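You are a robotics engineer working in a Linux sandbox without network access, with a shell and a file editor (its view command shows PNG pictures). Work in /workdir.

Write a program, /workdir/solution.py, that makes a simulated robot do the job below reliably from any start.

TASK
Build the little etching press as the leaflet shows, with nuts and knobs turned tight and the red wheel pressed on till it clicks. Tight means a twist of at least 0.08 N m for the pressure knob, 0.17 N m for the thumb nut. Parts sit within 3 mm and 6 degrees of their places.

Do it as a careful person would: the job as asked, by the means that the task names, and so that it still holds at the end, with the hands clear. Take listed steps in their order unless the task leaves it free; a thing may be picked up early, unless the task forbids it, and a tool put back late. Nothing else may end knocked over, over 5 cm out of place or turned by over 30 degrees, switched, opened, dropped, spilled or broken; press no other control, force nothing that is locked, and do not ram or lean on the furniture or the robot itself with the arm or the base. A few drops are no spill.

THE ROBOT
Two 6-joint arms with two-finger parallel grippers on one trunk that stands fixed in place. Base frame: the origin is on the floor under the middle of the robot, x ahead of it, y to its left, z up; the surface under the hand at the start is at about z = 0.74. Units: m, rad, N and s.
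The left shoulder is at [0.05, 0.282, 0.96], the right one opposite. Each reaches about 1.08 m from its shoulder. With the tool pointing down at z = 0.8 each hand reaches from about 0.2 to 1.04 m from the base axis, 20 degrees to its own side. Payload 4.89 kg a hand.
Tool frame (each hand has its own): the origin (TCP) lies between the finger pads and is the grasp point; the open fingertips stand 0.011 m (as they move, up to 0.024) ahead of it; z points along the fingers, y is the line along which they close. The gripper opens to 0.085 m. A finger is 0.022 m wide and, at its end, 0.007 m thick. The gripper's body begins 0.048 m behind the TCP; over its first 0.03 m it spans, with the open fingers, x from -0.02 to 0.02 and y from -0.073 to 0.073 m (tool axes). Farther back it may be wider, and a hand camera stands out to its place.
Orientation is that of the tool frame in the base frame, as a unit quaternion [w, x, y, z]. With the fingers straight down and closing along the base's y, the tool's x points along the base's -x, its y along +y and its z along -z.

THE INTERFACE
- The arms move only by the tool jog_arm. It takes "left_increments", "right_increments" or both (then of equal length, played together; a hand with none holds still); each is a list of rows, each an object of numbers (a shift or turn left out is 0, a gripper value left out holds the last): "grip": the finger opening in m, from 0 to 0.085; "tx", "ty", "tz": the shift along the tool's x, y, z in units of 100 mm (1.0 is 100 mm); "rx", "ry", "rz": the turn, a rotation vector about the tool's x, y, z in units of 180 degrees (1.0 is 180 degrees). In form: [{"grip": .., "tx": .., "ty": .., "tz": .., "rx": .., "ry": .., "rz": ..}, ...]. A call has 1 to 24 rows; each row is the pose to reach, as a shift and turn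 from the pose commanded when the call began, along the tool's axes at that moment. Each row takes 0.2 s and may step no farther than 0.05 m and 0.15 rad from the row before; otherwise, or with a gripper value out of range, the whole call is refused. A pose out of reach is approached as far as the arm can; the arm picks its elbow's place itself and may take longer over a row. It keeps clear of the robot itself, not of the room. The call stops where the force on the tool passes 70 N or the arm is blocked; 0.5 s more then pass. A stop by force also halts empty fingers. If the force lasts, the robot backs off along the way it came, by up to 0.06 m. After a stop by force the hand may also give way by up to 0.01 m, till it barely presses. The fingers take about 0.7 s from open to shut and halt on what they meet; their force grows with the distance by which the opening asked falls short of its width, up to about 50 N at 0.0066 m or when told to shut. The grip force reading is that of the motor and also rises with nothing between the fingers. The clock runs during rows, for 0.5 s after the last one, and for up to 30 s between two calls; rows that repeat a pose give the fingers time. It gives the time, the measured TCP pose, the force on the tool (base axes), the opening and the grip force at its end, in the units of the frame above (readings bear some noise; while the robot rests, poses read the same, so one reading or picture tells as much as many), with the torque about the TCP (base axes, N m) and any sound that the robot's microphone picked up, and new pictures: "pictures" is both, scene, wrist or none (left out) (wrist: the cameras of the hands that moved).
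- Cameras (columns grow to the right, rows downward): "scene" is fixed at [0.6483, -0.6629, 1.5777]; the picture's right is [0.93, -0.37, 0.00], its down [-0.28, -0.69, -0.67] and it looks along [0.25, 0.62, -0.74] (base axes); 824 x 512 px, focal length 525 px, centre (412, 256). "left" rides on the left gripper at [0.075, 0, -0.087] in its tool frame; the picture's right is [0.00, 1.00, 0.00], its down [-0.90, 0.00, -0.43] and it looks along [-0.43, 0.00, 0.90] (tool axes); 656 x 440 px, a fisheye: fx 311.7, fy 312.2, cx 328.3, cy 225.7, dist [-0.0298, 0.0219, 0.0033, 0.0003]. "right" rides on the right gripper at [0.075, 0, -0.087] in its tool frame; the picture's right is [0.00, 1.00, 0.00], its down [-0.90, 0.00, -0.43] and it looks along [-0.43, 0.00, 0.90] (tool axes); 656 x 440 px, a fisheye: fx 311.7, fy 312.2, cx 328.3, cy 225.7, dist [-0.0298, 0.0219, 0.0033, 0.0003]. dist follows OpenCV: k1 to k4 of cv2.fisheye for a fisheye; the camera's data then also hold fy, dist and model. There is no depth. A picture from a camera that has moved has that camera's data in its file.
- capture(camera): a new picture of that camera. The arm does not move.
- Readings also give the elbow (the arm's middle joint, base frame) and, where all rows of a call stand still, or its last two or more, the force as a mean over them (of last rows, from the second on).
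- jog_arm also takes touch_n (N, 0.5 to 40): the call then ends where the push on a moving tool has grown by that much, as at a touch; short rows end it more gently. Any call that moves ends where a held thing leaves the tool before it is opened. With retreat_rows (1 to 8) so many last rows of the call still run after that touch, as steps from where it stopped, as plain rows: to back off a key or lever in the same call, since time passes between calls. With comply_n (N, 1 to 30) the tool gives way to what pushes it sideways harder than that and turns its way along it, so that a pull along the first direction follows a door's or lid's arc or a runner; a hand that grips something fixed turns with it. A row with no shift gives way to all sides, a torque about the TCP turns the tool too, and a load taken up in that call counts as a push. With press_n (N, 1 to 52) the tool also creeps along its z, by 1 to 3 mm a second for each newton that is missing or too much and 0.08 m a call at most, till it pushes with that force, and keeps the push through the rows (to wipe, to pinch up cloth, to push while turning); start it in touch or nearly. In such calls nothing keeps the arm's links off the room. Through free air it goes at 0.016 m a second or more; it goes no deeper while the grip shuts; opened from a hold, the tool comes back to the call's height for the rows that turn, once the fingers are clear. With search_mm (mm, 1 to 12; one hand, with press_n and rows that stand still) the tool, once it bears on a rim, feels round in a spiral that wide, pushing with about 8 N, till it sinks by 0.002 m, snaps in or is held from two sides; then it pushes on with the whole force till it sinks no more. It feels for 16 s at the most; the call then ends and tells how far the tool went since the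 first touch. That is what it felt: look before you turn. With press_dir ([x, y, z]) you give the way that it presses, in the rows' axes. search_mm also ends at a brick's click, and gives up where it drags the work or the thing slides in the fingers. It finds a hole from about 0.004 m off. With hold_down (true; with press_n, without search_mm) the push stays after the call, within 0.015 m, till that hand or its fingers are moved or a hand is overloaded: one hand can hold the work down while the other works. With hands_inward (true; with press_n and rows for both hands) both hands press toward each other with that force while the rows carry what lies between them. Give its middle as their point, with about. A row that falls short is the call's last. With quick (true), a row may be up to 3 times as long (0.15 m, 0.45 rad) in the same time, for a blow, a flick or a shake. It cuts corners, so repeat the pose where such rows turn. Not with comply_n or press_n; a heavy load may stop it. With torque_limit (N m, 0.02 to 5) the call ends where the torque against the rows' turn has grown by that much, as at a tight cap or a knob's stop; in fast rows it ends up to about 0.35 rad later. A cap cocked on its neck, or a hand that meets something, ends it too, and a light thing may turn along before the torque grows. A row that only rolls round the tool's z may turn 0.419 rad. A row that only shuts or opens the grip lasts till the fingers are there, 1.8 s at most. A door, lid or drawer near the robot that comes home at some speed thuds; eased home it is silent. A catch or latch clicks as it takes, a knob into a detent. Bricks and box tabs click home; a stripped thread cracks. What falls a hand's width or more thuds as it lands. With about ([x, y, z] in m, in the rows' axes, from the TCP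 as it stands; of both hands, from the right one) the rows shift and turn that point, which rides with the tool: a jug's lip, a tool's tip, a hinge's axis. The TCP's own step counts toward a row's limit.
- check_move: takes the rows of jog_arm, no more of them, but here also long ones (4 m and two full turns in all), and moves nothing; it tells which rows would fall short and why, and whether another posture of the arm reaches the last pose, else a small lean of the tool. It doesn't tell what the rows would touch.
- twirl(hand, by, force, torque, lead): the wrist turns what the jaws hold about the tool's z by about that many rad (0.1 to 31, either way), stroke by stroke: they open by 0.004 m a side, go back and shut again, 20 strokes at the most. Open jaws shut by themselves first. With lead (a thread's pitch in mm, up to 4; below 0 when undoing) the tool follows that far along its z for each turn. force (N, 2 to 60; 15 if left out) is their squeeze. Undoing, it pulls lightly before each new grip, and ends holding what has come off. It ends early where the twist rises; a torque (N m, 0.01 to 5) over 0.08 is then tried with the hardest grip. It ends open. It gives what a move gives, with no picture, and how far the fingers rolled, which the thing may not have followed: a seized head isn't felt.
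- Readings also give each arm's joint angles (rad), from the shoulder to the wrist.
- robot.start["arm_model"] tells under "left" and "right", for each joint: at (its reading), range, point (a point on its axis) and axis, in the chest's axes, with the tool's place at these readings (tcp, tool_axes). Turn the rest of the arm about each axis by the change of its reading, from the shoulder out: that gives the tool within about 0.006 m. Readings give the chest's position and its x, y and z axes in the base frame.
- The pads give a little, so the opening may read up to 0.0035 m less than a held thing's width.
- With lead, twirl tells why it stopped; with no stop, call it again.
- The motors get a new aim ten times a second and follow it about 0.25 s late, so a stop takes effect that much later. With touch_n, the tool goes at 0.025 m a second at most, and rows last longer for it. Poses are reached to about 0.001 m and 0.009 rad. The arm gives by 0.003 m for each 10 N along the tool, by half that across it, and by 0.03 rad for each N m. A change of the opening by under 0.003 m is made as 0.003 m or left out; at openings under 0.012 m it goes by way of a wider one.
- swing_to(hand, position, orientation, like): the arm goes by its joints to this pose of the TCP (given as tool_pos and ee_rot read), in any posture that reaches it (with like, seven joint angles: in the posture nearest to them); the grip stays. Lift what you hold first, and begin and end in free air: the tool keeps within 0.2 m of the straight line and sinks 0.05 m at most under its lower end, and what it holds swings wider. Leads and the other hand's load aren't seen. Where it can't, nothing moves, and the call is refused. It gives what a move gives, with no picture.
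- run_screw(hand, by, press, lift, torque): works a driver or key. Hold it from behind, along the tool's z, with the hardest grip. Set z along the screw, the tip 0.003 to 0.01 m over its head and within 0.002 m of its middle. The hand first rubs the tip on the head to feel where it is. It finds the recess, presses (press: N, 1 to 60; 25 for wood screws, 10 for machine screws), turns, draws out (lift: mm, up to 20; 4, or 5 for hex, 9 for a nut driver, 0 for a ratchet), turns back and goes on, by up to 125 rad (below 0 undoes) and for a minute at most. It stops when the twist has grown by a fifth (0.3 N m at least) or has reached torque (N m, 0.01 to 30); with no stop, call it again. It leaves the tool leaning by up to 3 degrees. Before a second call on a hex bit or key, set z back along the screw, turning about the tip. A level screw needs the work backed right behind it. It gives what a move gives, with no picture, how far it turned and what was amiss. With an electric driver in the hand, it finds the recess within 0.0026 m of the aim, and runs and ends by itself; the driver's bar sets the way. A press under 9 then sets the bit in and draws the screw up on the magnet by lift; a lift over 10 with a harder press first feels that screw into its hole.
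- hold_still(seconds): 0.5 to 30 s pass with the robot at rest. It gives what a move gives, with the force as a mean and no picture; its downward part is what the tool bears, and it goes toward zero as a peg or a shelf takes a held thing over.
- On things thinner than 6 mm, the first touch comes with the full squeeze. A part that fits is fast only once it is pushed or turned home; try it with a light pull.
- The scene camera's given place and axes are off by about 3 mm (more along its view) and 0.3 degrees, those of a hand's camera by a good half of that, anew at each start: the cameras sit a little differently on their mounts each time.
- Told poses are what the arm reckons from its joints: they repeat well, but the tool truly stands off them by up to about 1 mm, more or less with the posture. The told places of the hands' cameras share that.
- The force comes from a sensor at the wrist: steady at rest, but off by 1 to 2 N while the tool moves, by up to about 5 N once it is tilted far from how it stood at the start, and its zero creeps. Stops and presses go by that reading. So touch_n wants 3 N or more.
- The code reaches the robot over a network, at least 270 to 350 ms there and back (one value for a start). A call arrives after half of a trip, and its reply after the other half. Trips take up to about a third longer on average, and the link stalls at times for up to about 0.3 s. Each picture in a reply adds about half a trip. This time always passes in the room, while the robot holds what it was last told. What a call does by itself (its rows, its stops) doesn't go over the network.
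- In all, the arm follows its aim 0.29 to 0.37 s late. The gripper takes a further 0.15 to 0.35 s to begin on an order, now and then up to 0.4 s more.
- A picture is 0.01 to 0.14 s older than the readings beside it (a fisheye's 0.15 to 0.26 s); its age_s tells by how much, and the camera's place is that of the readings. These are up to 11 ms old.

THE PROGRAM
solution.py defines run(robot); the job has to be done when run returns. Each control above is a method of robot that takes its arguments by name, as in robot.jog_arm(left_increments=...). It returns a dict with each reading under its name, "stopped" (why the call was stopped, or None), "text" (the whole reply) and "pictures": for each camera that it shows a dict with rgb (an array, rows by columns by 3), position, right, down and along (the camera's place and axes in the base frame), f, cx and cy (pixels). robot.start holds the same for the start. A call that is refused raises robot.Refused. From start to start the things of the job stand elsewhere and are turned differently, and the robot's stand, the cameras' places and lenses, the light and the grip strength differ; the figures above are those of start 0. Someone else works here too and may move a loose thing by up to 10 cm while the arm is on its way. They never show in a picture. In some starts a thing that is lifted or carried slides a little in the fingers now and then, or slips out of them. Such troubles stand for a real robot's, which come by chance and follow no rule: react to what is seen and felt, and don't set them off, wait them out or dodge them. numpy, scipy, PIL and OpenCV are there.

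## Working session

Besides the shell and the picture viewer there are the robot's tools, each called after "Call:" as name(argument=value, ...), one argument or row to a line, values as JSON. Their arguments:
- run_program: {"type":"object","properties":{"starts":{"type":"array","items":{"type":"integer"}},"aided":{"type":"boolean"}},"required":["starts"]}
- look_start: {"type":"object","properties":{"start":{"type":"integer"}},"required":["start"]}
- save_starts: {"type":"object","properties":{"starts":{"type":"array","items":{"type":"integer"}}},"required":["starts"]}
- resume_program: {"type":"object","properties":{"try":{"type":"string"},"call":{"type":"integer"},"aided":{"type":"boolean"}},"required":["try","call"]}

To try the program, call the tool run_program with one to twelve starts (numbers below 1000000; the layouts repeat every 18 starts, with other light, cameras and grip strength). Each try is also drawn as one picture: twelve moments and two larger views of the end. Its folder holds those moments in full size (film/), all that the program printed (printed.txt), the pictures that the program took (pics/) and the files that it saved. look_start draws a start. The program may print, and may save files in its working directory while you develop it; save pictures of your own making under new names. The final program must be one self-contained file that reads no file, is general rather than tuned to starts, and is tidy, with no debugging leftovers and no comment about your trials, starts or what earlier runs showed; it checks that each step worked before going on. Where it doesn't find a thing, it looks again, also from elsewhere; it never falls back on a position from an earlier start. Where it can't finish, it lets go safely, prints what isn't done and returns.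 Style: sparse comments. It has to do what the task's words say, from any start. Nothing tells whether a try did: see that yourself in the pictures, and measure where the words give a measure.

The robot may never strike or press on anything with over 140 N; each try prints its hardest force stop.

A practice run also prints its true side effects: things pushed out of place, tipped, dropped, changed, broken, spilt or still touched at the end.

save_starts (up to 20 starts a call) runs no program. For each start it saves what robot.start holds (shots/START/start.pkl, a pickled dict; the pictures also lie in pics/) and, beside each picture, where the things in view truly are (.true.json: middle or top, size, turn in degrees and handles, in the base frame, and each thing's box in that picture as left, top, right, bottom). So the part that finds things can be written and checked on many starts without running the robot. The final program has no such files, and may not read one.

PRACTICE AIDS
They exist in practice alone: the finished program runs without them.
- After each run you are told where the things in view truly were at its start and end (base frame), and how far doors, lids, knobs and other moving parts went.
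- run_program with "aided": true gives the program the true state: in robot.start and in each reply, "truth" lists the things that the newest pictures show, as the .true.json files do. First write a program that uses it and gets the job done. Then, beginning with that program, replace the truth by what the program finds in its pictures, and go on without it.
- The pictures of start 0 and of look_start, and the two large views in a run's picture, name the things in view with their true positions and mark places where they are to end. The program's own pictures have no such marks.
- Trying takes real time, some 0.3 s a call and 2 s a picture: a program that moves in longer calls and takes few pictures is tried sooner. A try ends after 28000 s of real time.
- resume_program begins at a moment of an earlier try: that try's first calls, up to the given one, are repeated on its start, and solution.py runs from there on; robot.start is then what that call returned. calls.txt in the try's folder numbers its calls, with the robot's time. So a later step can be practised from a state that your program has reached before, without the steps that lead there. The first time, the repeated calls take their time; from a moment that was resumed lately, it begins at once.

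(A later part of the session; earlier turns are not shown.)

```bash
cd /workdir; sed -n 1,520p solution.py
```

```text
"""Builds the little etching press with two arms, guided by the hand cameras."""
import collections
import contextlib
import functools
import itertools

import cv2
import numpy as np
from scipy.spatial.transform import Rotation

MM = 0.001
X, Y, Z = np.eye(3)


# ---------------------------------------------------------------- geometry

def unit(v):
    v = np.asarray(v, float)
    return v / (np.linalg.norm(v, axis=-1, keepdims=True) + 1e-12)


def dot(a, b):
    return (a * b).sum(-1)


def spin(vector):
    return cv2.Rodrigues(np.asarray(vector, float))[0]


def turn(axis, degrees):
    return spin(unit(axis) * np.radians(degrees))


def rotvec(R):
    return Rotation.from_matrix(R).as_rotvec()


def pose(p=(0, 0, 0), R=np.eye(3)):
    T = np.eye(4)
    T[:3, :3], T[:3, 3] = R, p
    return T


def inverse(T):
    return pose(-T[:3, :3].T @ T[:3, 3], T[:3, :3].T)


def apply(T, points):
    return np.asarray(points) @ T[:3, :3].T + T[:3, 3]


def shifted(T, by):
    return pose(T[:3, 3] + by, T[:3, :3])


def turned(T, R, about=None):
    about = T[:3, 3] if about is None else about
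    return pose(about + R @ (T[:3, 3] - about), R @ T[:3, :3])


def angle(a, b):
    return np.degrees(np.arccos(np.clip(unit(a) @ unit(b), -1, 1)))


def align(a, b):
    """The smallest rotation that takes direction a to b."""
    axis = np.cross(a, b)
    return turn(axis if np.linalg.norm(axis) > 1e-9 else np.cross(a, [0.6, 0.48, 0.64]), angle(a, b))


def gap(A, B):
    return np.linalg.norm(A[:3, 3] - B[:3, 3]), np.linalg.norm(rotvec(A[:3, :3].T @ B[:3, :3]))


def between(A, B, share):
    R = A[:3, :3] @ spin(rotvec(A[:3, :3].T @ B[:3, :3]) * share)
    return pose(A[:3, 3] + (B[:3, 3] - A[:3, 3]) * share, R)


def span(limits):
    return (-limits, limits) if np.isscalar(limits) else limits


def box(x, y, z, look):
    """A box between limits in mm; one number stands for plus and minus."""
    ends = np.array([span(x), span(y), span(z)], float) * MM
    return False, np.eye(3), ends.mean(1), (ends[:, 1] - ends[:, 0]) / 2, look


def rod(axis, limits, radius, look, at=(0, 0, 0)):
    """A cylinder along an axis, in mm."""
    low, high = span(limits)
    centre = (np.array(at, float) + axis * (low + high) / 2) * MM
    return True, align(Z, axis), centre, np.array([radius, radius, (high - low) / 2]) * MM, look


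class Shape:
    """A set of boxes and cylinders."""

    def __init__(self, solids):
        self.solids = list(solids)
        self.round, self.R, self.c, self.half, self.look = (np.array(a) for a in zip(*self.solids))

    def at(self, T):
        return Shape(zip(self.round, T[:3, :3] @ self.R, apply(T, self.c), self.half, self.look))

    def __add__(self, other):
        return Shape(self.solids + other.solids)

    def near(self, point, reach):
        keep = np.linalg.norm(self.c - point, axis=1) - np.linalg.norm(self.half, axis=1) < reach
        keep[0] = True
        return Shape(itertools.compress(self.solids, keep))

    def distance(self, points):
        """Signed distance of each point to the nearest solid."""
        q = (points[None] - self.c[:, None]) @ self.R
        d = np.abs(q) - self.half[:, None]
        d[self.round, :, 0] = np.hypot(q[self.round, :, 0], q[self.round, :, 1]) - self.half[self.round, :1]
        d[self.round, :, 1] = -1
        return (np.linalg.norm(np.maximum(d, 0), axis=2) + np.minimum(d.max(2), 0)).min(0)

    def cast(self, eye, rays):
        """Distance, solid and surface normal where each ray first hits."""
        o, d, h = (eye - self.c)[:, None] @ self.R, rays[None] @ self.R + 1e-12, self.half[:, None]
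        middle, spread = -o / d, h / np.abs(d)
        r = self.round
        a = d[r, :, 0] ** 2 + d[r, :, 1] ** 2
        b = (o[r, :, 0] * d[r, :, 0] + o[r, :, 1] * d[r, :, 1]) / a
        square = b * b - (o[r, :, 0] ** 2 + o[r, :, 1] ** 2 - h[r, :, 0] ** 2) / a
        middle[r, :, :2] = -b[..., None]
        spread[r, :, :2] = (np.sign(square) * np.sqrt(np.abs(square)))[..., None]
        enter = middle - spread
        t = enter.max(2)
        t[(t > (middle + spread).min(2)) | (t < 0)] = 9.0
        solid, ray = t.argmin(0), np.arange(len(rays))
        t, face, local = t[solid, ray], enter[solid, ray].argmax(1), d[solid, ray]
        normal = -np.eye(3)[face] * np.sign(local)
        wall = r[solid] & (face < 2)
        normal[wall] = unit((o[solid, 0] + local * t[:, None])[wall] * [1, 1, 0])
        return t, solid, (self.R[solid] @ normal[..., None])[..., 0]

    def edges(self, eye, step):
        """Points and tangents along all edges and outlines, hidden ones included."""
        points, tangents = [], []
        for is_round, R, c, h, _ in self.solids:
            h, lines = h + 0.02 * MM, []
            if is_round:
                a = np.linspace(0, 2 * np.pi, max(12, int(2 * np.pi * h[0] / step)), endpoint=False)
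                ring = np.stack([np.cos(a), np.sin(a), 0 * a], 1)
                e = (eye - c) @ R
                for end in (-1, 1) if h[2] > 0.5 * MM else (np.sign(e[2]),):
                    points.append((ring * h[0] + Z * h[2] * end) @ R.T + c)
                    tangents.append(ring[:, [1, 0, 2]] * [-1, 1, 0] @ R.T)
                if np.hypot(*e[:2]) > h[0]:
                    for a in np.arctan2(e[1], e[0]) + np.arccos(h[0] / np.hypot(*e[:2])) * np.array([-1, 1]):
                        lines.append((np.array([np.cos(a), np.sin(a), 0]) * h[0], 2))
            else:
                lines = [(np.roll([0, a, b], k) * h, k) for k in range(3) for a in (-1, 1) for b in (-1, 1)]
            for start, k in lines:
                count = int(2 * h[k] / step + 0.3)
                if count:
                    along = ((np.arange(count) + 0.5) / count * 2 - 1) * h[k]
                    points.append(R @ start + c + along[:, None] * R[:, k])
                    tangents.append(np.tile(R[:, k], (count, 1)))
        return np.vstack(points), np.vstack(tangents)

    def showing(self, eye, points, tangents):
        """Which of these edge points the shape itself lets the eye see as edges."""
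        depth = np.linalg.norm(points - eye, axis=1)
        aside = unit(np.cross(points - eye, tangents)) * 0.25 * MM
        (t0, _, _), (t1, s1, n1), (t2, s2, n2) = (self.cast(eye, unit(points + aside * k - eye)) for k in (0, 1, -1))
        keep = (t0 > depth - 0.4 * MM) & (np.minimum(t1, t2) < 8) & (np.abs(dot(unit(points - eye), tangents)) < 0.97)
        return keep & ((np.abs(t1 - t2) > 4 * MM) | (dot(n1, n2) < 0.7) | (self.look[s1] != self.look[s2]))

    def outline(self, view, others, step):
        """The edges that show in a picture, as points and tangents."""
        eye = view.eye
        points, tangents = self.edges(eye, step)
        keep = view.inside(view.project(points))
        if keep.any():
            keep[keep] = self.showing(eye, points[keep], tangents[keep])
        depth = np.linalg.norm(points - eye, axis=1)
        aside = unit(np.cross(points - eye, tangents)) * 1.25 * MM
        for cover, wide in ((others, 0), (view.hand, 1), (view.hand, -1)):
            if cover and keep.any():
                keep[keep] = cover.cast(eye, unit(points + aside * wide - eye)[keep])[0] > depth[keep] - 1.5 * MM
        return points[keep], tangents[keep]

    def skin(self, step):
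        """Points all over the surface."""
        points = []
        for is_round, R, c, h, _ in self.solids:
            axes = [np.linspace(-1, 1, int(np.ceil(2 * s / step)) + 1) for s in h]
            p = np.stack(np.meshgrid(*axes), -1).reshape(-1, 3)
            p = p[np.abs(p).max(1) > 0.999]
            if is_round:
                p[:, :2] = unit(p[:, :2]) * np.abs(p[:, :2]).max(1, keepdims=True)
            points.append(p * h @ R.T + c)
        return np.vstack(points)


class Wire:
    """Straight edges that are always in sight."""

    def __init__(self, ends):
        self.ends = np.asarray(ends, float)

    def at(self, T):
        return Wire(apply(T, self.ends))

    def outline(self, view, others, step):
        lines = [np.linspace(a, b, int(np.linalg.norm(b - a) / step) + 2) for a, b in self.ends]
        return np.vstack(lines), np.vstack([np.tile(unit(p[-1] - p[0]), (len(p), 1)) for p in lines])


# ---------------------------------------------------------------- cameras

class View:
    """A picture with its camera's pose and lens."""

    def __init__(self, picture):
        u, _, vt = np.linalg.svd(np.array([picture["right"], picture["down"], picture["along"]], float).T)
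        self.T = pose(picture["position"], u @ vt)
        self.focal = np.array([picture["f"], picture.get("fy", picture["f"])], float)
        self.centre = np.array([picture["cx"], picture["cy"]], float)
        self.lens = np.array(picture["dist"], float) if picture.get("model") == "fisheye" else None
        self.rgb = picture["rgb"]
        self.soft = cv2.GaussianBlur(self.rgb.astype(np.uint16) * 256, (0, 0), 0.7)
        self.hand = None

    def moved(self, T):
        other = object.__new__(View)
        other.__dict__.update(self.__dict__)
        other.T = T @ self.T
        other.hand = self.hand and self.hand.at(T)
        return other

    @property
    def eye(self):
        return self.T[:3, 3]

    def bend(self, theta):
        t, k = theta * theta, self.lens
        return 1 + t * (k[0] + t * (k[1] + t * (k[2] + t * k[3])))

    def project(self, points):
        q = (points - self.eye) @ self.T[:3, :3]
        if self.lens is None:
            return q[..., :2] / np.maximum(q[..., 2:], 1e-6) * self.focal + self.centre
        r = np.hypot(q[..., :1], q[..., 1:2]) + 1e-12
        theta = np.arctan2(r, q[..., 2:])
        return q[..., :2] / r * theta * self.bend(theta) * self.focal + self.centre

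    def inside(self, uv, margin=4):
        rows, columns = self.rgb.shape[:2]
        ok = (uv > margin).all(-1) & (uv < [columns - 1 - margin, rows - 1 - margin]).all(-1)
        return ok if self.lens is None else ok & (np.linalg.norm((uv - self.centre) / self.focal, axis=-1) < 1.0)

    def colours(self, uv):
        flat = uv.reshape(-1, 2).astype(np.float32)
        padded = np.resize(flat, (len(flat) // 512 + 1, 512, 2))
        found = cv2.remap(self.soft, padded, None, cv2.INTER_LINEAR, borderMode=cv2.BORDER_REPLICATE)
        return found.reshape(-1, 3)[:len(flat)].reshape(uv.shape[:-1] + (3,)) / np.float32(256)

    def rays(self, uv):
        q = (uv - self.centre) / self.focal
        theta = r = np.linalg.norm(q, axis=-1, keepdims=True) + 1e-12
        for _ in range(6):
            theta = np.arctan(r) if self.lens is None else r / self.bend(theta)
        return np.concatenate([q / r * np.sin(theta), np.cos(theta)], -1) @ self.T[:3, :3].T

    def open_sight(self):
        """Which pixels show something other than the hand, at a quarter of the picture's size."""
        rows, columns = self.rgb.shape[:2]
        uv = np.stack(np.meshgrid(np.arange(1.5, columns, 4), np.arange(1.5, rows, 4)), -1)
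        clear = self.inside(uv)
        if self.hand:
            clear[clear] = self.hand.cast(self.eye, self.rays(uv[clear]))[0] > 8
        return cv2.erode(clear.astype(np.uint8), np.ones((3, 3), np.uint8)) > 0

    def shows(self, uv):
        cell = np.clip(uv / 4, 0, np.array(self.open_sight.shape[::-1]) - 1).astype(int)
        return self.inside(uv) & self.open_sight[cell[..., 1], cell[..., 0]]

    def across(self, points, tangents, reach):
        """Edge strength every half pixel across each edge, and the pixels that a shift of its point makes."""
        uv = self.project(points)
        along = unit(self.project(points + tangents * 1e-5) - uv)
        normal = along[:, ::-1] * [1, -1]
        line = uv[:, None] + normal[:, None] * np.arange(-reach - 1, reach + 1.1, 0.5)[:, None]
        left, mid, right = (self.colours(line + along[:, None] * k) for k in (-1.5, 0, 1.5))
        mean = (left + mid + right) / 3
        change = np.linalg.norm(mean[:, 3:-1] - mean[:, 1:-3], axis=2)
        sideways = np.linalg.norm(right - left, axis=2)[:, 2:-2] / 3
        slope = np.stack([((self.project(points + axis * 1e-5) - uv) * normal).sum(1) for axis in np.eye(3)], 1)
        return change, sideways, slope / 1e-5


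def edge_peaks(change, sideways, count=3):
    """Place in pixels and weight of the clearest edges on each profile."""
    before, mid, after = change[:, :-2], change[:, 1:-1], change[:, 2:]
    clear = np.maximum(mid - 1.5 * sideways[:, 1:-1] - 1, 0) * ((mid > before) & (mid >= after))
    place = np.arange(mid.shape[1]) - (mid.shape[1] - 1) / 2
    place = (place + (before - after) / (2 * np.minimum(before + after - 2 * mid, -1e-6))) / 2
    best = np.argsort(-clear, axis=1)[:, :count]
    clear = np.take_along_axis(clear, best, 1)
    return np.clip(np.take_along_axis(place, best, 1), -99, 99), clear / (clear + 6)


def twist(shift=(), about=(), mm=1.0, degrees=1.0):
    """Rows of the ways a thing may be off: along and about the given axes, each by its usual amount."""
    rows = [np.r_[a * MM * mm, 0, 0, 0] for a in shift] + [np.r_[0, 0, 0, a * np.radians(degrees)] for a in about]
    return np.array(rows)


def nudge(T, motion):
    return pose(T[:3, 3] + motion[:3], spin(motion[3:]) @ T[:3, :3])


def measure(views, shape, T, others, reach, step):
    """For all edge points: profiles, and pixels per unit of motion of the shape."""
    placed, found = shape.at(T), []
    for view in views:
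        points, tangents = placed.outline(view, others, step)
        if len(points):
            change, sideways, slope = view.across(points, tangents, reach)
            found.append((change, sideways, np.hstack([slope, np.cross(points - T[:3, 3], slope)])))
    return [np.vstack(a) for a in zip(*found)]


def fit(views, shape, T, freedom, others=None, reaches=(8, 3), step=2.5 * MM):
    """Moves the shape within its freedom till its edges lie on the pictures'. Gives the pose and their support."""
    total, support = np.zeros(len(freedom)), 0.0
    draws = np.random.default_rng(0).normal(size=(1500, len(freedom)))
    for reach in reaches:
        found = measure(views, shape, T, others, reach, step)
        if not found or len(found[0]) < 12:
            return T, 0.0
        change, sideways, J = found[0], found[1], found[2] @ freedom.T
        place, weight = edge_peaks(change, sideways)
        x = np.zeros(len(freedom))
        if reach > 4:
            grid = np.arange(-reach - 1, reach + 1.1, 0.5)
            field = (weight[..., None] * np.exp(-(grid - place[..., None]) ** 2 / 3)).max(1)
            scale = np.minimum(1, 0.4 * reach / (np.sqrt((J ** 2).mean(0)) + 1e-9))
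            for shrink in (1, 0.35):
                tries = np.vstack([x, x + draws * scale * shrink])
                cells = (np.rint((some @ J.T + reach + 1) * 2).astype(int) for some in np.array_split(tries, 10))
                score = np.hstack([field[np.arange(len(J)), np.clip(c, 0, len(grid) - 1)].sum(1) for c in cells])
                x = tries[(score - ((tries + total) ** 2).sum(1)).argmax()]
        for sigma in (1.6, 1.3, 1.0, 0.8, 0.7, 0.7, 0.6, 0.6):
            share = weight * np.exp(-(place - (J @ x)[:, None]) ** 2 / (2 * sigma ** 2))
            trust = share / (share.sum(1, keepdims=True) + 0.15) * weight / 2
            x = np.linalg.solve((J.T * trust.sum(1)) @ J + np.eye(len(x)), J.T @ (trust * place).sum(1) - total)
        support = float((weight * np.exp(-(place - (J @ x)[:, None]) ** 2 / 2)).max(1).mean())
        total += x
        T = nudge(T, x @ freedom)
    return T, support


# ---------------------------------------------------------------- the hand

HALF_OUTLINE = np.array([
    [(-11, 42.7, -21), (-11, 42.7, 6)], [(-7, 42.6, 10.8), (7, 42.6, 10.8)], [(10, 44.3, 8.9), (10, 48.3, 9)],
    [(11, 49, 7), (11, 49.1, 2)], [(11, 44.5, -26.5), (11, 49, -26.6)], [(11, 8.2, -49.1), (11, 14.7, -49.1)],
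    [(11, 1.3, -50.8), (11, 6.4, -49.5)], [(19.5, 29.4, -49.5), (19.5, 20.9, -59.4)]]) * MM
OPEN_HAND = Wire(np.vstack([HALF_OUTLINE, HALF_OUTLINE * [1, -1, 1]]))


def mount_error(views):
    """Where the open fingers seem to stand, in views that are given in the tool's frame."""
    freedom = twist((X, Y, Z), (X, Y, Z), 1.5, 0.17)
    starts = [pose(np.array(p) * MM) for p in itertools.product((-2, 2), repeat=3)]
    found = [fit(views[:2], OPEN_HAND, T, freedom, reaches=(12, 6, 3), step=1.5 * MM) for T in starts]
    best = max(found, key=lambda f: f[1])[0]
    return fit(views, OPEN_HAND, pose(best[:3, 3]), freedom, reaches=(3, 3, 2), step=0.5 * MM)


def tip_of(width):
    """How far the fingertips stand ahead of the TCP at this opening."""
    return (np.sqrt(57.5 ** 2 - (width / MM / 2 - 5.7) ** 2) - 33) * MM


def link(a, b, half_x, thickness):
    a, b = np.r_[0, a] * MM, np.r_[0, b] * MM
    half = np.array([half_x * MM, thickness / 2 * MM, np.linalg.norm(b - a) / 2])
    return False, align(Z, unit(b - a)), (a + b) / 2, half, "hand"


@functools.lru_cache(maxsize=None)
def hand_model(width_mm):
    """The hand at this opening, with points on the fingertips and on the rest."""
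    h, t = width_mm / 2, tip_of(width_mm * MM) / MM
    tips, rest = [], [box(20, 42, (-90, -48), "hand"), rod(Z, (-245, -92), 39, "hand"),
                      box((-55, -30), 20, (-120, -80), "hand"), box((64, 100), 16, (-113, -80), "hand"),
                      box((36, 72), 9, (-122, -97), "hand")]
    for s in (-1, 1):
        elbow = (s * (63 + h * 0.12), -62 - h * 0.5)
        tips += [box(11, sorted((s * h, s * (h + 7.5))), (t - 37.5, t), "hand"),
                 box(8, sorted((s * h, s * (h + 13))), (t - 38, t - 6), "hand"),
                 box(11, sorted((s * h, s * (h + 13))), (t - 38, t - 14), "hand")]
        rest += [link((s * (h + 4), t - 45), (s * (h + 31), t - 47), 13.5, 14),
                 link((s * (h + 27), t - 45), elbow, 13.5, 12), link(elbow, (s * 35, -80), 10, 16),
                 link((s * (h + 9), t - 50), (s * 13, -77), 19.5, 12)]
    return Shape(tips + rest), Shape(tips).skin(5.5 * MM), Shape(rest).skin(16 * MM)


def hand_at(width):
    return hand_model(int(round(width / MM)))


# ---------------------------------------------------------------- the kit
# All in the axes of the finished press: x along the rollers, away from the wheel; y along the bed; z up.

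PAIRS = list(itertools.product((-1, 1), repeat=2))
RACK_TOP, BOARD_TOP, TABLE_TOP = -4.3 * MM, -12 * MM, -21 * MM

BASE = Shape([box(57, 100, (-10, 0), "blue")]
             + [box(29.3, sorted((k * 78, k * 92)), (0, 50), "blue") for k in (-1, 1)]
             + [box(sorted((j * 29.3, j * 35.7)), sorted((k * 78, k * 92)), (0, 55.5), "blue") for j, k in PAIRS]
             + [rod(Z, (0, 146), 2.8, "steel", (j * 45, k * 40, 0)) for j, k in PAIRS])
HOLDER = Shape([box((-170, -140), (-370, -270), (-12, 8), "rack")]
               + [rod(Z, (7.5, 8.1), 4.8, "dark", (-155, y, 0)) for y in (-350, -290)])
BOARD = Shape([box((-205, 145), 400, (-21, -12), "wood")])
RACKS = Shape([box((45, 95), (y - 18, y + 18), (-12, -7), "rack") for y in (-171, -241)]
              + [box((105 + k * 10.7 - 3, 105 + k * 10.7 + 3), (y - 40, y + 40), (-12, -2), "rack")
                 for y in (200, 335) for k in (-1, 1)]
              + [box((81 + k * 11 - 3, 81 + k * 11 + 3), (-355, -307), (-12, 0), "rack") for k in (-1, 1)])
RESTS = Shape(box((x - 20, x + 20), (270 + k * y - 6, 270 + k * y + 6), (-12, -4), "rack")
              for x, y in ((-152, 50), (-67, 50), (22, 70)) for k in (-1, 1))
TABLE = Shape([box((-265, 500), 900, (-50, -21), "table")])
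KEEP_OUT = Shape([(False, turn(Y, 25), np.array([0.262, -0.25, 0.105]), np.array([0.05, 0.3, 0.2]), "air"),
                  box(250, (450, 900), (-19, 60), "air")])
FURNITURE = TABLE + BOARD + HOLDER + RACKS + RESTS


def patch(x, y, z):
    """Points, in mm, where the finger pads may bear."""
    axes = [np.linspace(*span(s), int(np.ptp(span(s)) / 1.5) + 1) for s in (x, y, z)]
    return np.stack(np.meshgrid(*axes), -1).reshape(-1, 3)


class Hold:
    """A way to close the fingers on a part: along which axis, how wide, and around which points."""

    def __init__(self, axis, width, anchors, bearing, depths, asides=(0,), cost=0.0):
        self.axis, self.width, self.cost = axis, width * MM, cost
        self.anchors, self.bearing = np.array(anchors, float) * MM, bearing * MM
        self.offsets = [(d * MM, u * MM) for d in depths for u in asides]


class Kind:
    """A kind of part: its shape, the ways to hold it, the sides that may lie up (the handiest first), its symmetry."""

    def __init__(self, name, solids, middle, holds, ups=(Z,), axis=None, flips=True, racked=False):
        self.name, self.shape, self.holds, self.ups, self.racked = name, Shape(solids), holds, ups, racked
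        self.middle = np.array(middle, float) * MM
        self.skin = self.shape.skin(4 * MM)
        self.size = np.ptp(self.skin, axis=0).max()
        self.core = Shape((r, R, c, h - 2 * MM, look) for r, R, c, h, look in solids if h.min() > 2 * MM).skin(6 * MM)
        spins = [turn(axis, a) for a in range(0, 360, 15)] if axis is not None else [np.eye(3)]
        self.alike = np.array([pose(R=F @ S) for F in ([np.eye(3), turn(Z, 180)] if flips else [np.eye(3)])
                               for S in spins])


def slab(name, length, width, height, look, places):
    hold = Hold(X, width, [(0, k * y, height) for y in places for k in (-1, 1)], patch(0, length / 2, (0, height)),
                (1, 2.2, 3.6) if height < 6 else (5, 7, 10))
    return Kind(name, [box(width / 2, length / 2, (0, height), look)], (0, 0, height / 2), [hold], racked=True)


ROLLER = [rod(X, 33, 16, "steel"), rod(X, 37, 9, "steel"), rod(X, 54, 6.5, "steel")]
ROLLER_HOLD = Hold(Y, 32, [(x, 0, 0) for x in (-18, -12, -6, 0, 6, 12, 18)], patch(33, 0, 1.5), (5, 8))
FRAME_LEGS = np.vstack([patch(0, (-52, -8), (60, 119)), patch(0, (8, 52), (60, 119))])
CORNERS = (-6, 0, 6)
MAKESHIFT = 20.0  # the cost of a hold that only serves to turn a part over

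FRAME = Kind("side frame",
             [box(7, 7.4, (0, 26), "blue")] + [box(7, sorted((k * 7.4, k * 52)), (0, 119), "blue") for k in (-1, 1)]
             + [rod(Z, (118.5, 119.1), 3.3, "dark", (0, k * 40, 0)) for k in (-1, 1)],
             (0, 0, 57), [Hold(X, 14, [(0, y, 119) for y in (-22, -10, 0, 10, 22)], FRAME_LEGS, (22, 30)),
                          Hold(Y, 44.6, [(7, k * 29.7, z) for k in (-1, 1) for z in (58, 85)], patch(7, 0, (26, 119)),
                               (-4, -2.5, -1, 1, 3, 5.5), cost=MAKESHIFT)], (Z, Y, X))
DRIVE_ROLLER = Kind("drive roller", ROLLER + [rod(X, (-72, -54), 4.8, "brass")], (0, 0, 0), [ROLLER_HOLD],
                    axis=X, flips=False)
TOP_ROLLER = Kind("top roller", ROLLER, (0, 0, 0), [ROLLER_HOLD], axis=X)
BED = slab("press bed", 210, 56, 8, "brown", (62, 63.5, 65, 105))
GREY_FELT = slab("grey felt", 160, 52, 5, "grey", (70, 73, 76))
CREAM_FELT = slab("cream felt", 160, 52, 5, "cream", (70, 73, 76))
BLOCK = Kind("bearing block",
             [box(7.8, 6.8, (0, 22), "brass"), rod(Z, (21.5, 22.1), 4, "slate")]
             + [box(sorted((k * 7.8, k * 10.5)), 13, (4, 22), "brass") for k in (-1, 1)], (0, 0, 12),
             [Hold(X, 21, [(0, 0, 13)], patch(0, 13, (4, 22)), (-3, -1, 1, 4, 7), CORNERS),
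              Hold(Y, 26, [(0, 0, 13)], np.vstack([patch((k * 9, k * 9), 0, (4, 22)) for k in (-1, 1)]),
                   (-1, 1, 4, 7), (-4, 0, 4), 1.0)], (Z, X, Y, -Z))
BAR = Kind("bridge bar",
           [box(9, 52, (0, 12), "steel"), rod(Z, (11.5, 12.05), 8, "bush"), rod(Z, (11.5, 12.1), 4, "dark")]
           + [rod(Z, (11.5, 12.1), 3.7, "dark", (0, k * 40, 0)) for k in (-1, 1)]
           + [rod(Z, (-0.1, 0.5), 3.7, "dark", (0, k * 40, 0)) for k in (-1, 0, 1)], (0, 0, 6),
           [Hold(X, 18, [(0, y, 6) for y in (-54, -40, -20, 0, 20, 40, 54)], patch(0, 52, (0, 12)), (-1, 1.5, 4), CORNERS),
            Hold(Z, 12, [(0, y, 6) for y in (-25, 0, 25)], patch(9, 52, 0), (-2, 1, 4), cost=MAKESHIFT)], (Z, Y, X, -Z))
NUT = Kind("thumb nut",
           [rod(Z, (4, 13), 12.4, "brass"), rod(Z, (0, 4), 7, "brass"), rod(Z, (12.5, 13.1), 2.9, "dark"),
            rod(Z, (-0.1, 0.5), 2.9, "dark")], (0, 0, 8),
           [Hold(X, 24.4, [(0, 0, 8.5)], patch(0, 1.5, (4, 13)), (-1, 0.5, 2, 3.5, 5, 6.7, 9), CORNERS)],
           (Z, X, -Z), Z, False)
KNOB = Kind("pressure knob",
            [rod(Z, (34, 46), 13.3, "black"), rod(Z, (18, 34), 6, "steel"), rod(Z, (0, 18), 3.7, "steel")], (0, 0, 30),
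            [Hold(X, 26.6, [(0, 0, 40)], patch(0, 1.5, (34, 46)), (2, 4, 6, 9), CORNERS),
             Hold(X, 12, [(0, 0, 24)], patch(0, 1.5, (18, 34)), (-1, 1, 3), CORNERS, MAKESHIFT)],
            (X + 0.29 * Z, -Z, Z), Z, False)
WHEEL = Kind("red wheel", [rod(X, 7, 26.9, "red"), rod(X, (-8.5, 0), 9, "brass")], (0, 0, 0),
             [Hold(Y, 54, [(0, 0, 0)], patch(7, 0, 1.5), (1, 3, 5, 8, 11), CORNERS)], (-X, Z, X), X, False)


# ---------------------------------------------------------------- the arms

class Trouble(Exception):
```

```bash
cd /workdir; sed -n 520,1000p solution.py
```

```text
class Trouble(Exception):
    """A step did not work out."""


class Mistaken(Trouble):
    """A part was found to lie otherwise than planned for."""


UPPER_ARM, FOREARM, SIDEWAYS, WRIST, HAND_LENGTH = 0.425, 0.392, 0.134, 0.1, 0.242
JOINTS = [0, 1, 3, 4, 5, 6]
WIDE_OPEN = 0.085


class Arm:
    def __init__(self, robot, name):
        self.robot, self.name, self.side = robot, name, 1 if name == "right" else -1
        model = robot.start["arm_model"][name]
        self.root = np.array(model["point"][0]) + robot.start["chest position"]
        self.limits = np.array(model["range"])[JOINTS] + [0.1, -0.1]
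        self.limits[2, 0], self.limits[4] = 0.3, (0.5, np.pi - 0.5)
        self.clicked = False
        self.read(robot.start)
        self.mount = inverse(self.T) @ View(robot.start["pictures"][name]).T
        self.aim, self.opening, self.part = self.T, WIDE_OPEN, None

    def read(self, reply):
        self.reply = reply
        self.clicked |= any(sound in str(reply.get("heard")) for sound in ("snap", "click"))
        value = lambda key: np.array(reply[f"{self.name}_{key}"], float)
        self.T = pose(value("tool_pos"), Rotation.from_quat(np.roll(value("ee_rot"), -1)).as_matrix())
        self.force, self.torque = value("wrist_force"), value("wrist_torque")
        self.width, self.q = float(value("width")), value("joint angles")[JOINTS]
        return reply

    def joints_for(self, T):
        """Joint angles with the elbow up for one or many poses; NaN where out of reach."""
        x, z = T[..., :3, 0], T[..., :3, 2]
        w = T[..., :3, 3] - HAND_LENGTH * z - self.root
        with np.errstate(invalid="ignore"):
            heading = np.arctan2(w[..., 1], w[..., 0]) - self.side * np.arcsin(SIDEWAYS / np.hypot(w[..., 0], w[..., 1]))
            u = np.stack([np.cos(heading), np.sin(heading), 0 * heading], -1)
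            v = np.cross(Z, u)
            n = unit(np.cross(z, v))
            out, up = dot(w - WRIST * n, u), (w - WRIST * n)[..., 2]
            elbow = np.arccos((out ** 2 + up ** 2 - UPPER_ARM ** 2 - FOREARM ** 2) / (2 * UPPER_ARM * FOREARM))
            lift = np.arctan2(out, up) - np.arctan2(FOREARM * np.sin(elbow), UPPER_ARM + FOREARM * np.cos(elbow))
            q = np.stack([self.side * heading, lift, elbow, lift + elbow + np.arctan2(n[..., 2], dot(n, u)),
                          np.arccos(self.side * dot(z, v)),
                          self.side * np.arctan2(dot(np.cross(x, n), z), -dot(x, n))], -1)
            q[~((q > self.limits[:, 0]) & (q < self.limits[:, 1])).all(-1)] = np.nan
        return q

    def links_at(self, q):
        """The tool's pose at these joint angles, and points along the forearm and wrist."""
        u = turn(Z, np.degrees(self.side * q[0])) @ X
        v, fore, dip = np.cross(Z, u), q[1] + q[2], q[1] + q[2] - q[3]
        elbow = self.root + UPPER_ARM * (np.sin(q[1]) * u + np.cos(q[1]) * Z)
        end = elbow + FOREARM * (np.sin(fore) * u + np.cos(fore) * Z)
        n = np.cos(dip) * u - np.sin(dip) * Z
        z = self.side * v * np.cos(q[4]) + np.cross(v, n) * np.sin(q[4])
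        x = spin(z * self.side * q[5]) @ -n
        bend = end + self.side * SIDEWAYS * v
        T = pose(bend + WRIST * n + HAND_LENGTH * z, np.array([x, np.cross(z, x), z]).T)
        return T, np.array([(elbow + end) / 2, end, (end + bend) / 2, bend])

    def reaches(self, T):
        return not np.isnan(self.joints_for(T)[0])

    def drawn_in(self, T):
        """The nearest pose toward the shoulder that the arm reaches."""
        inward = unit((self.root - T[:3, 3]) * [1, 1, 0])
        return next((P for P in (shifted(T, inward * d) for d in np.arange(0, 0.2, 0.005)) if self.reaches(P)), None)

    def row(self, T):
        step = inverse(self.aim) @ T
        values = np.r_[step[:3, 3] * 10, rotvec(step[:3, :3]) / np.pi]
        return dict(zip(("tx", "ty", "tz", "rx", "ry", "rz"), map(float, values)))

    def follow(self, path, opening=None, look=False, closing=None, **options):
        """Plays poses as rows. Gives the reason if the robot stopped early."""
        while path:
            now, path = path[:24], path[24:]
            rows = [self.row(T) for T in now]
            if opening is not None:
                self.opening = rows[0]["grip"] = float(np.clip(opening, 0, WIDE_OPEN))
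            if closing is not None and not path:
                self.opening = rows[-1]["grip"] = float(closing)
            if look and not path:
                options["pictures"] = "wrist"
            try:
                self.read(self.robot.jog_arm(**{f"{self.name}_increments": rows}, **options))
            except self.robot.Refused as refusal:
                raise Trouble(f"a move was refused: {refusal}") from refusal
            far, wide = gap(now[-1], self.T)
            if self.reply["stopped"] or "press_n" in options or far > 6 * MM or wide > 0.04:
                self.aim = self.T
            else:
                self.aim = now[-1] if options.keys() - {"pictures"} else between(now[-1], self.T, 0.25)
            if self.reply["stopped"]:
                return self.reply["stopped"]
        return None

    def line(self, T, step=0.04, start=None):
        start = self.aim if start is None else start
        far, wide = gap(start, T)
        count = int(max(far / step, wide / 0.13)) + 1
        return [between(start, T, (k + 1) / count) for k in range(count)]

    def move(self, T, step=0.04, **options):
        return self.follow(self.line(T, step), **options)

    def grip(self, opening, **options):
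        return self.follow([self.aim], opening, **options)

    def press(self, way, force, rows=2, **options):
        """Creeps along a direction till the hand pushes with this force."""
        direction = [float(v) for v in unit(way) @ self.aim[:3, :3]]
        return self.follow([self.aim] * rows, press_n=force, press_dir=direction, **options)

    def view(self):
        """The newest picture of this hand's camera, taken now if the last reply has none."""
        picture = self.reply.get("pictures", {}).get(self.name)
        view = View(picture or self.robot.capture(camera=self.name)["pictures"][self.name])
        view.camera, view.tool, view.T = self.name, self.T, self.T @ self.mount
        view.hand = hand_at(self.width)[0].at(self.T)
        return view

    def calibrate(self, views):
        """Corrects the camera's mount by where the open fingers show in these views, and the views with it."""
        error, support = mount_error([view.moved(inverse(view.tool)) for view in views])
        if support > 0.5:
            self.mount = inverse(error) @ self.mount
        for view in views:
            view.T = view.tool @ self.mount
        return views


# ---------------------------------------------------------------- planning

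DOWN = np.diag([-1.0, 1.0, -1.0])
LEANS = sorted({s * a for a in (0, 8, 15, 22, 30, 38, 45, 52, 60, 75, 90, 105, 120, 135, 150, 165, 180)
                for s in (-1, 1)} - {-180})
HOVER = 0.04


class Part:
    def __init__(self, kind, T, way=Z * HOVER):
        self.kind, self.T, self.way, self.built, self.doubted = kind, T, way, False, False
        self.grip = self.planned = self.width = self.origin = None

    @property
    def middle(self):
        return apply(self.T, self.kind.middle)

    @property
    def shape(self):
        return self.kind.shape.at(self.T)

    @property
    def side_up(self):
        """Which of its kind's ways of lying is nearest to the part's."""
        return ((self.T @ self.kind.alike)[:, 2, :3] @ unit(self.kind.ups).T).max(0).argmax()

    @property
    def ready(self):
        """Whether it may go straight to its seat: on its side, a part's top is easily taken for its bottom."""
        return self.side_up == 0 or self.kind in (KNOB, WHEEL)


class Room:
    """Everything that a hand has to keep clear of."""

    def __init__(self, shape):
        self.shape = shape
        small = Shape(s for s in shape.solids if s[4] not in ("air", "table", "wood") and s[3].min() > 0.6 * MM)
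        self.points = small.edges(np.array([0.0, 0.0, 1.0]), 6 * MM)[0]

    def clearance(self, T, opening, load=None):
        """Free space around the hand at this pose, and around the points that it carries."""
        hand, tips, rest = hand_at(opening)
        centre = apply(T, [0, 0, -0.05])
        close = self.points[np.linalg.norm(self.points - centre, axis=1) < 0.16]
        free = min(0.05, self.shape.near(T[:3, 3], 0.11).distance(apply(T, tips)).min(),
                   self.shape.near(centre, 0.17).distance(apply(T, rest)).min() - 1.5 * MM)
        if len(close):
            free = min(free, hand.distance(apply(inverse(T), close)).min())
        if load is not None:
            free = min(free, self.shape.near(T[:3, 3], 0.25).distance(apply(T, load)).min())
        return free

    def admits(self, arm, T):
        """Whether the forearm and wrist keep clear with the hand at this pose."""
        return self.shape.distance(arm.links_at(arm.joints_for(T))[1]).min() > 0.1

    def along(self, path, opening, load, needs):
        """Whether each pose of a path has the free space it needs."""
        spare, last = -1.0, path[0]
        for T, need in zip(path, needs):
            far, wide = gap(last, T)
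            spare, last = spare - far - 0.17 * wide, T
            if spare < need:
                spare = self.clearance(T, opening, load)
                if spare < need:
                    return False
        return True


def joint_path(arm, start, goal, step):
    qa, qb = arm.joints_for(start), arm.joints_for(goal)
    qa = arm.q if np.isnan(qa[0]) else qa
    coarse = [arm.links_at(qa + (qb - qa) * s)[0] for s in np.linspace(0, 1, 9)]
    size = np.array([gap(a, b) for a, b in zip(coarse, coarse[1:])]).max(0) * 8
    count = int(max(size[0] / step, size[1] / (step * 3.2))) + 1
    return [arm.links_at(qa + (qb - qa) * k / count)[0] for k in range(1, count)] + [goal]


EXITS = [0 * Z] + [Z * rise for rise in (0.03, 0.07, 0.12, 0.17, 0.23, 0.29)] + [
    way * rise for way in (Z - 0.5 * X, Z - 1.5 * X, Z - 0.5 * Y, Z + 0.5 * Y) for rise in (0.04, 0.1, 0.2)]


def route(arm, room, goal, opening, step):
    """Poses that lead clear of everything to the goal: out, across and in."""
    load = None if arm.part is None else apply(inverse(arm.part.grip), arm.part.kind.shape.skin(9 * MM))
    ends = [(T[:3, 3], room.clearance(T, opening, load) - MM) for T in (arm.aim, goal)]

    def free(path, slope):
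        needs = [min(0.012, *(c + slope * np.linalg.norm(T[:3, 3] - p) for p, c in ends)) for T in path]
        return room.along(path, opening, load, needs)

    @functools.lru_cache(maxsize=None)
    def outside(end, k, slope):
        foot = (arm.aim, goal)[end]
        top = arm.drawn_in(shifted(foot, EXITS[k])) if k else foot
        return top if top is not None and (not k or free(arm.line(top, 0.01, foot), slope)) else None

    pairs = sorted(itertools.product(range(len(EXITS)), repeat=2), key=lambda ks: sum(np.abs(EXITS[k]).sum() for k in ks))
    for slope, (j, k) in itertools.product((0.2, 0.02), pairs):
        first, last = outside(0, j, slope), outside(1, k, slope)
        if first is not None and last is not None and free(joint_path(arm, first, last, 0.012), slope):
            out = arm.line(first, step) + [first] if j else []
            into = [last] + arm.line(goal, step, last) if k else []
            return out + joint_path(arm, first, last, step) + into
    raise Trouble("no free way for the arm")


@functools.lru_cache(maxsize=None)
def grips_of(kind):
    """Poses of the hand in the part's frame, their widths, and how poorly they hold."""
    found = []
    for hold in kind.holds:
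        tip = tip_of(hold.width)
        tips, rest = hand_at(hold.width + 4 * MM)[1], hand_at(hold.width)[2]
        for anchor, lean, (depth, aside) in itertools.product(hold.anchors, LEANS, hold.offsets):
            z = turn(hold.axis, lean) @ (-X if hold.axis is Z else -Z)
            x = np.cross(hold.axis, z)
            G = pose(anchor - z * (tip - depth) - x * aside, np.array([x, hold.axis, z]).T)
            on = apply(inverse(G), hold.bearing)[:, ::2]
            on = on[(np.abs(on[:, 0]) < 11 * MM) & (on[:, 1] < tip) & (on[:, 1] > tip - 37 * MM)]
            if len(on) < 6:
                continue
            spread = np.linalg.norm(on.std(0)) / MM
            lever = np.linalg.norm(on.mean(0) - apply(inverse(G), kind.middle)[::2]) / MM
            off_pad = np.abs(on[:, 0].mean()) / MM
            cost = hold.cost + (5 + lever / 8) / spread + off_pad / 12 + 8 / len(on)
            free = min(kind.shape.distance(apply(G, rest)).min() - 3 * MM, kind.shape.distance(apply(G, tips)).min())
            if spread > 1.5 and free > 0:
                found += [(G, hold.width, cost), (G @ pose(R=turn(Z, 180)), hold.width, cost)]
    return tuple(np.array(a) for a in zip(*found))


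def strain(arm, hands, *ways):
    """How awkward these poses of the hand are, there and shifted along each way; infinite if out of reach."""
    lean = np.degrees(np.arccos(np.clip(-hands[..., 2, 2], -1, 1)))
    cost = np.where(lean < 77, (lean / 45) ** 2 + 6 * hands[..., 2, 1] ** 2, np.inf)
    for way in (0 * Z,) + ways:
        moved = hands.copy()
        moved[..., :3, 3] += way
        q = arm.joints_for(moved)
        cost = cost + 4 * np.maximum(0.6 - q[..., 2], 0) + 0.04 * q[..., 5] ** 2 + np.maximum(np.abs(q[..., 5]) - 2.5, 0)
    return np.where(np.isnan(cost), np.inf, cost)


class Stop:
    """Where a part is taken or left: its possible poses there, and the straight way in from free space."""

    def __init__(self, poses, way, spare, margin=1.0 * MM, guided=False):
        self.poses, self.way, self.spare, self.margin, self.guided = np.array(poses), way, spare, margin, guided

    def costs(self, arm, room, grips, widths):
        hands = self.poses[None] @ grips[:, None]
        cost = strain(arm, hands, self.way)
        if self.guided:
            cost[np.abs(hands[..., :3, 1] @ unit(self.way)) > 0.02] = np.inf
        ok = np.nonzero(np.isfinite(cost))
        if len(ok[0]):
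            w = widths[ok[0]][:, None]
            corners = np.array([(x * 11 * MM, y, 1) for x, y in PAIRS]) * np.stack(
                [np.ones_like(w), w / 2 + 5 * MM, tip_of(w)], -1)
            points = corners @ hands[ok][:, :3, :3].swapaxes(1, 2) + hands[ok][:, None, :3, 3]
            near = room.shape.near(points.mean((0, 1)), np.ptp(points, axis=(0, 1)).max())
            free = np.concatenate([near.distance(p) for p in np.array_split(points.reshape(-1, 3), len(w) // 900 + 1)])
            free = free.reshape(-1, 4).min(1)
            cost[ok] += np.where(free > self.margin, np.maximum(0, 1.5 - free / 0.002), np.inf)
        return hands, cost

    def way_for(self, hand):
        """The way in, bent into the plane of the fingers so that they pass the part. A guided way lies in it anyway."""
        return self.way - hand[:3, 1] * (hand[:3, 1] @ self.way)

    def opening(self, room, own, hand, width):
        """The widest opening with which the hand gets in and out here, or None. The part has its own shape in the hand."""
        way = self.way_for(hand)
        path = [shifted(hand, way * s) for s in np.linspace(0, 1, int(np.linalg.norm(way) / 0.008) + 2)]
        needs = [self.margin] * len(path)
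        openings = (width + s for s in self.spare if own.distance(hand_at(width + s)[1]).min() > 0)
        if room.along(path, width, None, needs):
            return next((opening for opening in openings if room.along(path, opening, None, needs)), None)
        return None


Visit = collections.namedtuple("Visit", "T way opening")
Plan = collections.namedtuple("Plan", "cost arm grip width visits")


def plan_grip(arms, room, kind, choices, stops):
    """The best arm and grip that suit all the stops, or None."""
    grips, widths, base = choices
    tables = [[stop.costs(arm, room, grips, widths) for stop in stops] for arm in arms]
    totals = np.array([base + sum(cost.min(1) for _, cost in table) for table in tables])
    checked = {}
    for _ in range(5000):
        a, g = np.unravel_index(totals.argmin(), totals.shape)
        if not np.isfinite(totals[a, g]):
            break
        visits = []
        for s, (stop, (hands, cost)) in enumerate(zip(stops, tables[a])):
            k = cost[g].argmin()
            hand, way = hands[g, k], stop.way_for(hands[g, k])
            key = (s, widths[g], np.round(hand, 5).tobytes())
            if key not in checked:
                checked[key] = stop.opening(room, kind.shape.at(inverse(grips[g])), hand, widths[g])
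            if checked[key] is None or not room.admits(arms[a], hand) or not arms[a].reaches(shifted(hand, way)):
                cost[g, k] = np.inf
                totals[a, g] = base[g] + sum(c[g].min() for _, c in tables[a])
                break
            visits.append(Visit(stop.poses[k], way, checked[key]))
        else:
            return Plan(totals[a, g], arms[a], grips[g], widths[g], visits)
    return None


# ---------------------------------------------------------------- finding things

PLATE_HEIGHT = 0.761


def blueness(rgb):
    return (rgb[..., 2] - rgb[..., 0]) / (rgb[..., 2] + rgb[..., 0] + 20)


def spot_press(views):
    """The pose of the blue base plate, from where the views see blue at its height; None if they don't."""
    cell = 3 * MM
    ground = np.stack(np.meshgrid(np.arange(0.5, 1.15, cell), np.arange(-0.5, 0.5, cell), [PLATE_HEIGHT],
                                  indexing="ij"), -1)[:, :, 0]
    seen, blue = 0, 0
    for view in views:
        uv = view.project(ground)
        shown, shade = view.shows(uv), blueness(view.colours(uv))
        seen, blue = seen + shown, blue + (shown & (shade > np.median(shade[shown]) + 0.18))
    mask = ((seen > 1) & (blue > 0.7 * seen)).astype(np.uint8)
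    for operation, size in ((cv2.MORPH_CLOSE, 3), (cv2.MORPH_OPEN, 7)):
        mask = cv2.morphologyEx(mask, operation, np.ones((size, size), np.uint8))
    labels = cv2.connectedComponents(mask)[1]
    points = ground[(labels == np.bincount(labels.ravel(), (blue * mask).ravel()).argmax()) & (mask > 0)]
    if len(points) * cell ** 2 < 0.012:
        return None
    yaw = min(range(-45, 46), key=lambda a: np.ptp(points @ turn(Z, a), axis=0)[:2].prod())
    local = points @ turn(Z, yaw)
    T = pose(turn(Z, yaw) @ (local.min(0) + local.max(0)) / 2, turn(Z, yaw))
    starts = [shifted(T, np.array([x, y, 0]) * MM) for x in (-16, -8, 0, 8) for y in (-10, 0, 10)]
    views = sorted(views, key=lambda view: np.linalg.norm(view.eye - T[:3, 3] + 0.1 * X))
    freedom = twist((X, Y), (Z,), 6, 2)
    T = max((fit(views[:4], BASE, S, freedom, reaches=(8, 6, 3), step=8 * MM) for S in starts), key=lambda f: f[1])[0]
    return fit(views[:10], BASE, T, np.vstack([twist((X, Y), (Z,), 1, 0.3), twist((Z,), (), 0.3)]), None, (4, 3), 4 * MM)[0]


# Brightness, warmth and greenness beside the board's wood, and how much each varies.
TINTS = {"grey": ((-0.38, -0.29, -0.05), (0.25, 0.07, 0.04)), "steel": ((-0.1, -0.28, -0.04), (0.6, 0.12, 0.05)),
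         "cream": ((0.18, -0.12, 0.0), (0.25, 0.06, 0.03)), "brass": ((-0.35, 0.62, 0.19), (0.7, 0.33, 0.09)),
         "blue": ((-0.6, -0.8, -0.01), (0.5, 0.25, 0.08)), "brown": ((-0.95, 0.1, -0.1), (0.35, 0.16, 0.06)),
         "black": ((-1.3, -0.24, -0.05), (0.5, 0.2, 0.06)), "red": ((-1.0, 0.85, -0.4), (0.7, 0.35, 0.16)),
         "slate": ((-0.55, -0.1, -0.01), (0.5, 0.25, 0.08)), "bush": ((-0.25, 0.25, 0.06), (0.6, 0.22, 0.07))}
TABLE_TINT = (0.17, -0.27, -0.04)
PIXEL, CELL, LEVEL, RIM = 1.3 * MM, 2 * MM, 3 * MM, 56
TO_TINT = np.array([(1 / 3, 1, -0.5), (1 / 3, 0, 1), (1 / 3, -1, -0.5)], np.float32)


def tint(rgb):
    return np.log(rgb + 8) @ TO_TINT


def likeness(tints, rgb, look):
    usual, spread = np.array(TINTS[look], np.float32)
    off = tints - usual
    if look == "cream":  # bright enough to clip: such a channel may stand for any higher value
        channels = off @ np.linalg.inv(TO_TINT)
        off = np.where(rgb > 250, channels.max(-1, keepdims=True), channels) @ TO_TINT
    return 1 / (1 + ((off / spread) ** 2).sum(-1) ** 2 / 4)


def wood_tint(view, B):
    """The tint that the board's wood has in this picture. Clipped colours tell only the brightness."""
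    ground = patch((-260, 140), 560, 0)[::89] * MM
    floor = floor_under(ground)
    uv = view.project(apply(B, ground + np.outer(floor, Z)))
    rgb, shown = view.colours(uv), view.shows(uv)
    tints, whole = tint(rgb) - np.outer(floor == TABLE_TOP, TABLE_TINT), shown & (rgb.max(1) < 250)
    hue = np.median(tints[whole if whole.sum() > 100 else shown, 1:], 0)
    return np.float32([np.median(tints[shown, 0]), *hue])


class Evidence:
    """How well the views agree, for each place and height over the bench, on a level edge or on a colour."""

    def __init__(self, views, B, known):
        self.xs, self.ys = np.arange(-0.27, 0.2, CELL), np.arange(-0.56, 0.56, CELL)
        self.ground = np.stack(np.meshgrid(self.xs, self.ys, [0], indexing="ij"), -1)[:, :, 0]
        self.maps, self.layer = [], functools.lru_cache(100)(self.sum_up)
        for view in views:
            eye = apply(inverse(B), view.eye)
            axes = [np.arange(max(-0.39, 1.2 * (a[0] - e) - 0.02), min(0.39, 1.5 * (a[-1] - e) + 0.02), PIXEL, np.float32)
                    for a, e in zip((self.xs, self.ys), eye)]
            square = np.stack(np.meshgrid(*axes, np.float32([0]), indexing="ij"), -1)[:, :, 0]
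            uv = np.vstack([view.project(apply(B, strip + eye * [1, 1, 0])) for strip in np.array_split(square, 8)])
            rgb, weight = view.colours(uv), view.shows(uv) * (1 + dot(square, square) / float(eye[2]) ** 2) ** -1.5
            rays = apply(inverse(B), known.outline(view, None, 1.5 * MM)[0]) - eye
            cells = np.rint((rays[:, :2] * eye[2] / -rays[:, 2:] - square[0, 0, :2]) / PIXEL).astype(int)
            fresh = np.ones(weight.shape, np.uint8)
            fresh[tuple(cells[((cells >= 0) & (cells < fresh.shape)).all(1)].T)] = 0
            fresh = cv2.erode(fresh, np.ones((3, 3), np.uint8))
            dx, dy = (cv2.Sobel(rgb, -1, k, 1 - k, scale=1 / 8) for k in (0, 1))
            xx, xy, yy = dot(dx, dx), dot(dx, dy), dot(dy, dy)
            power = [np.sqrt(np.abs(xx * s * s - 2 * xy * s * c + yy * c * c))
                     for c, s, _ in np.float32([turn(Z, 22.5 * k)[:, 0] for k in range(8)])]
            clear = (np.maximum(power[k] - 1.5 * power[k - 4] - 1, 0) * fresh for k in range(8))
            tints = tint(rgb) - wood_tint(view, B)
            maps = {"seen": 1, **{k: cv2.blur(c / (c + 5), (2, 2)) for k, c in enumerate(clear)},
                    **{look: likeness(tints, rgb, look) for look in TINTS}}
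            self.maps.append((eye, square[0, 0, :2].copy(),
                              {key: np.pad((m * weight * 255).astype(np.uint8), 1) for key, m in maps.items()}))

    def sum_up(self, key, level):
        total = np.zeros((len(self.xs), len(self.ys)), np.float32)
        for eye, corner, maps in self.maps:
            i, j = (np.rint(((a - e) * eye[2] / (eye[2] - level * LEVEL) - c) / PIXEL + 1.5).astype(int)
                    for a, e, c in zip((self.xs, self.ys), eye, corner))
            total += maps[key].take(i, 0, mode="clip").take(j, 1, mode="clip")
        return total if key == "seen" else np.pad(total / (self.layer("seen", level) + 100) * 255, RIM).astype(np.uint8)

    def match(self, points, keys):
        """The mean evidence at these points, for each shift of them over the bench."""
        score = np.zeros((len(self.xs), len(self.ys)), np.uint16)
        for (i, j, level), key in zip(np.rint(points / [CELL, CELL, LEVEL] + [RIM, RIM, 0]).astype(int), keys):
            score += self.layer(key, level)[i:i + len(self.xs), j:j + len(self.ys)]
        return score * np.float32(1 / 255 / len(points))

    def floors(self, kind, reach, tops):
        """The heights at which a part may lie, each with how likely that is at each place."""
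        ground = self.ground.reshape(-1, 3)
        inside = -Shape([box((-205, 145), 400, 900, "wood")]).distance(ground)
        racks = (RESTS.distance(ground) < 0.07) & kind.racked
        found = [(TABLE_TOP, (inside < 0) * (0.7 if reach > 0.04 else 1)), (BOARD_TOP, (inside > -5 * MM) & ~racks),
                 (RACK_TOP, racks) if kind.racked else (-16.5 * MM, ((inside < 6 * MM) & (inside > -reach)) * 0.85)]
        for height in np.unique(np.rint(tops[:, 2] / 0.005)) * 0.005:
            cells = np.rint((tops[np.abs(tops[:, 2] - height) < 0.0025] - ground[0]) / CELL).astype(int)[:, :2]
            beside = np.ones(self.ground.shape[:2], np.uint8)
            beside[tuple(np.clip(cells, 0, np.array(beside.shape) - 1).T)] = 0
            found.append((height, (cv2.distanceTransform(beside, cv2.DIST_L2, 3) * CELL < reach * 0.7) * 0.8))
        return [(height, allowed.reshape(self.ground.shape[:2])) for height, allowed in found]
```

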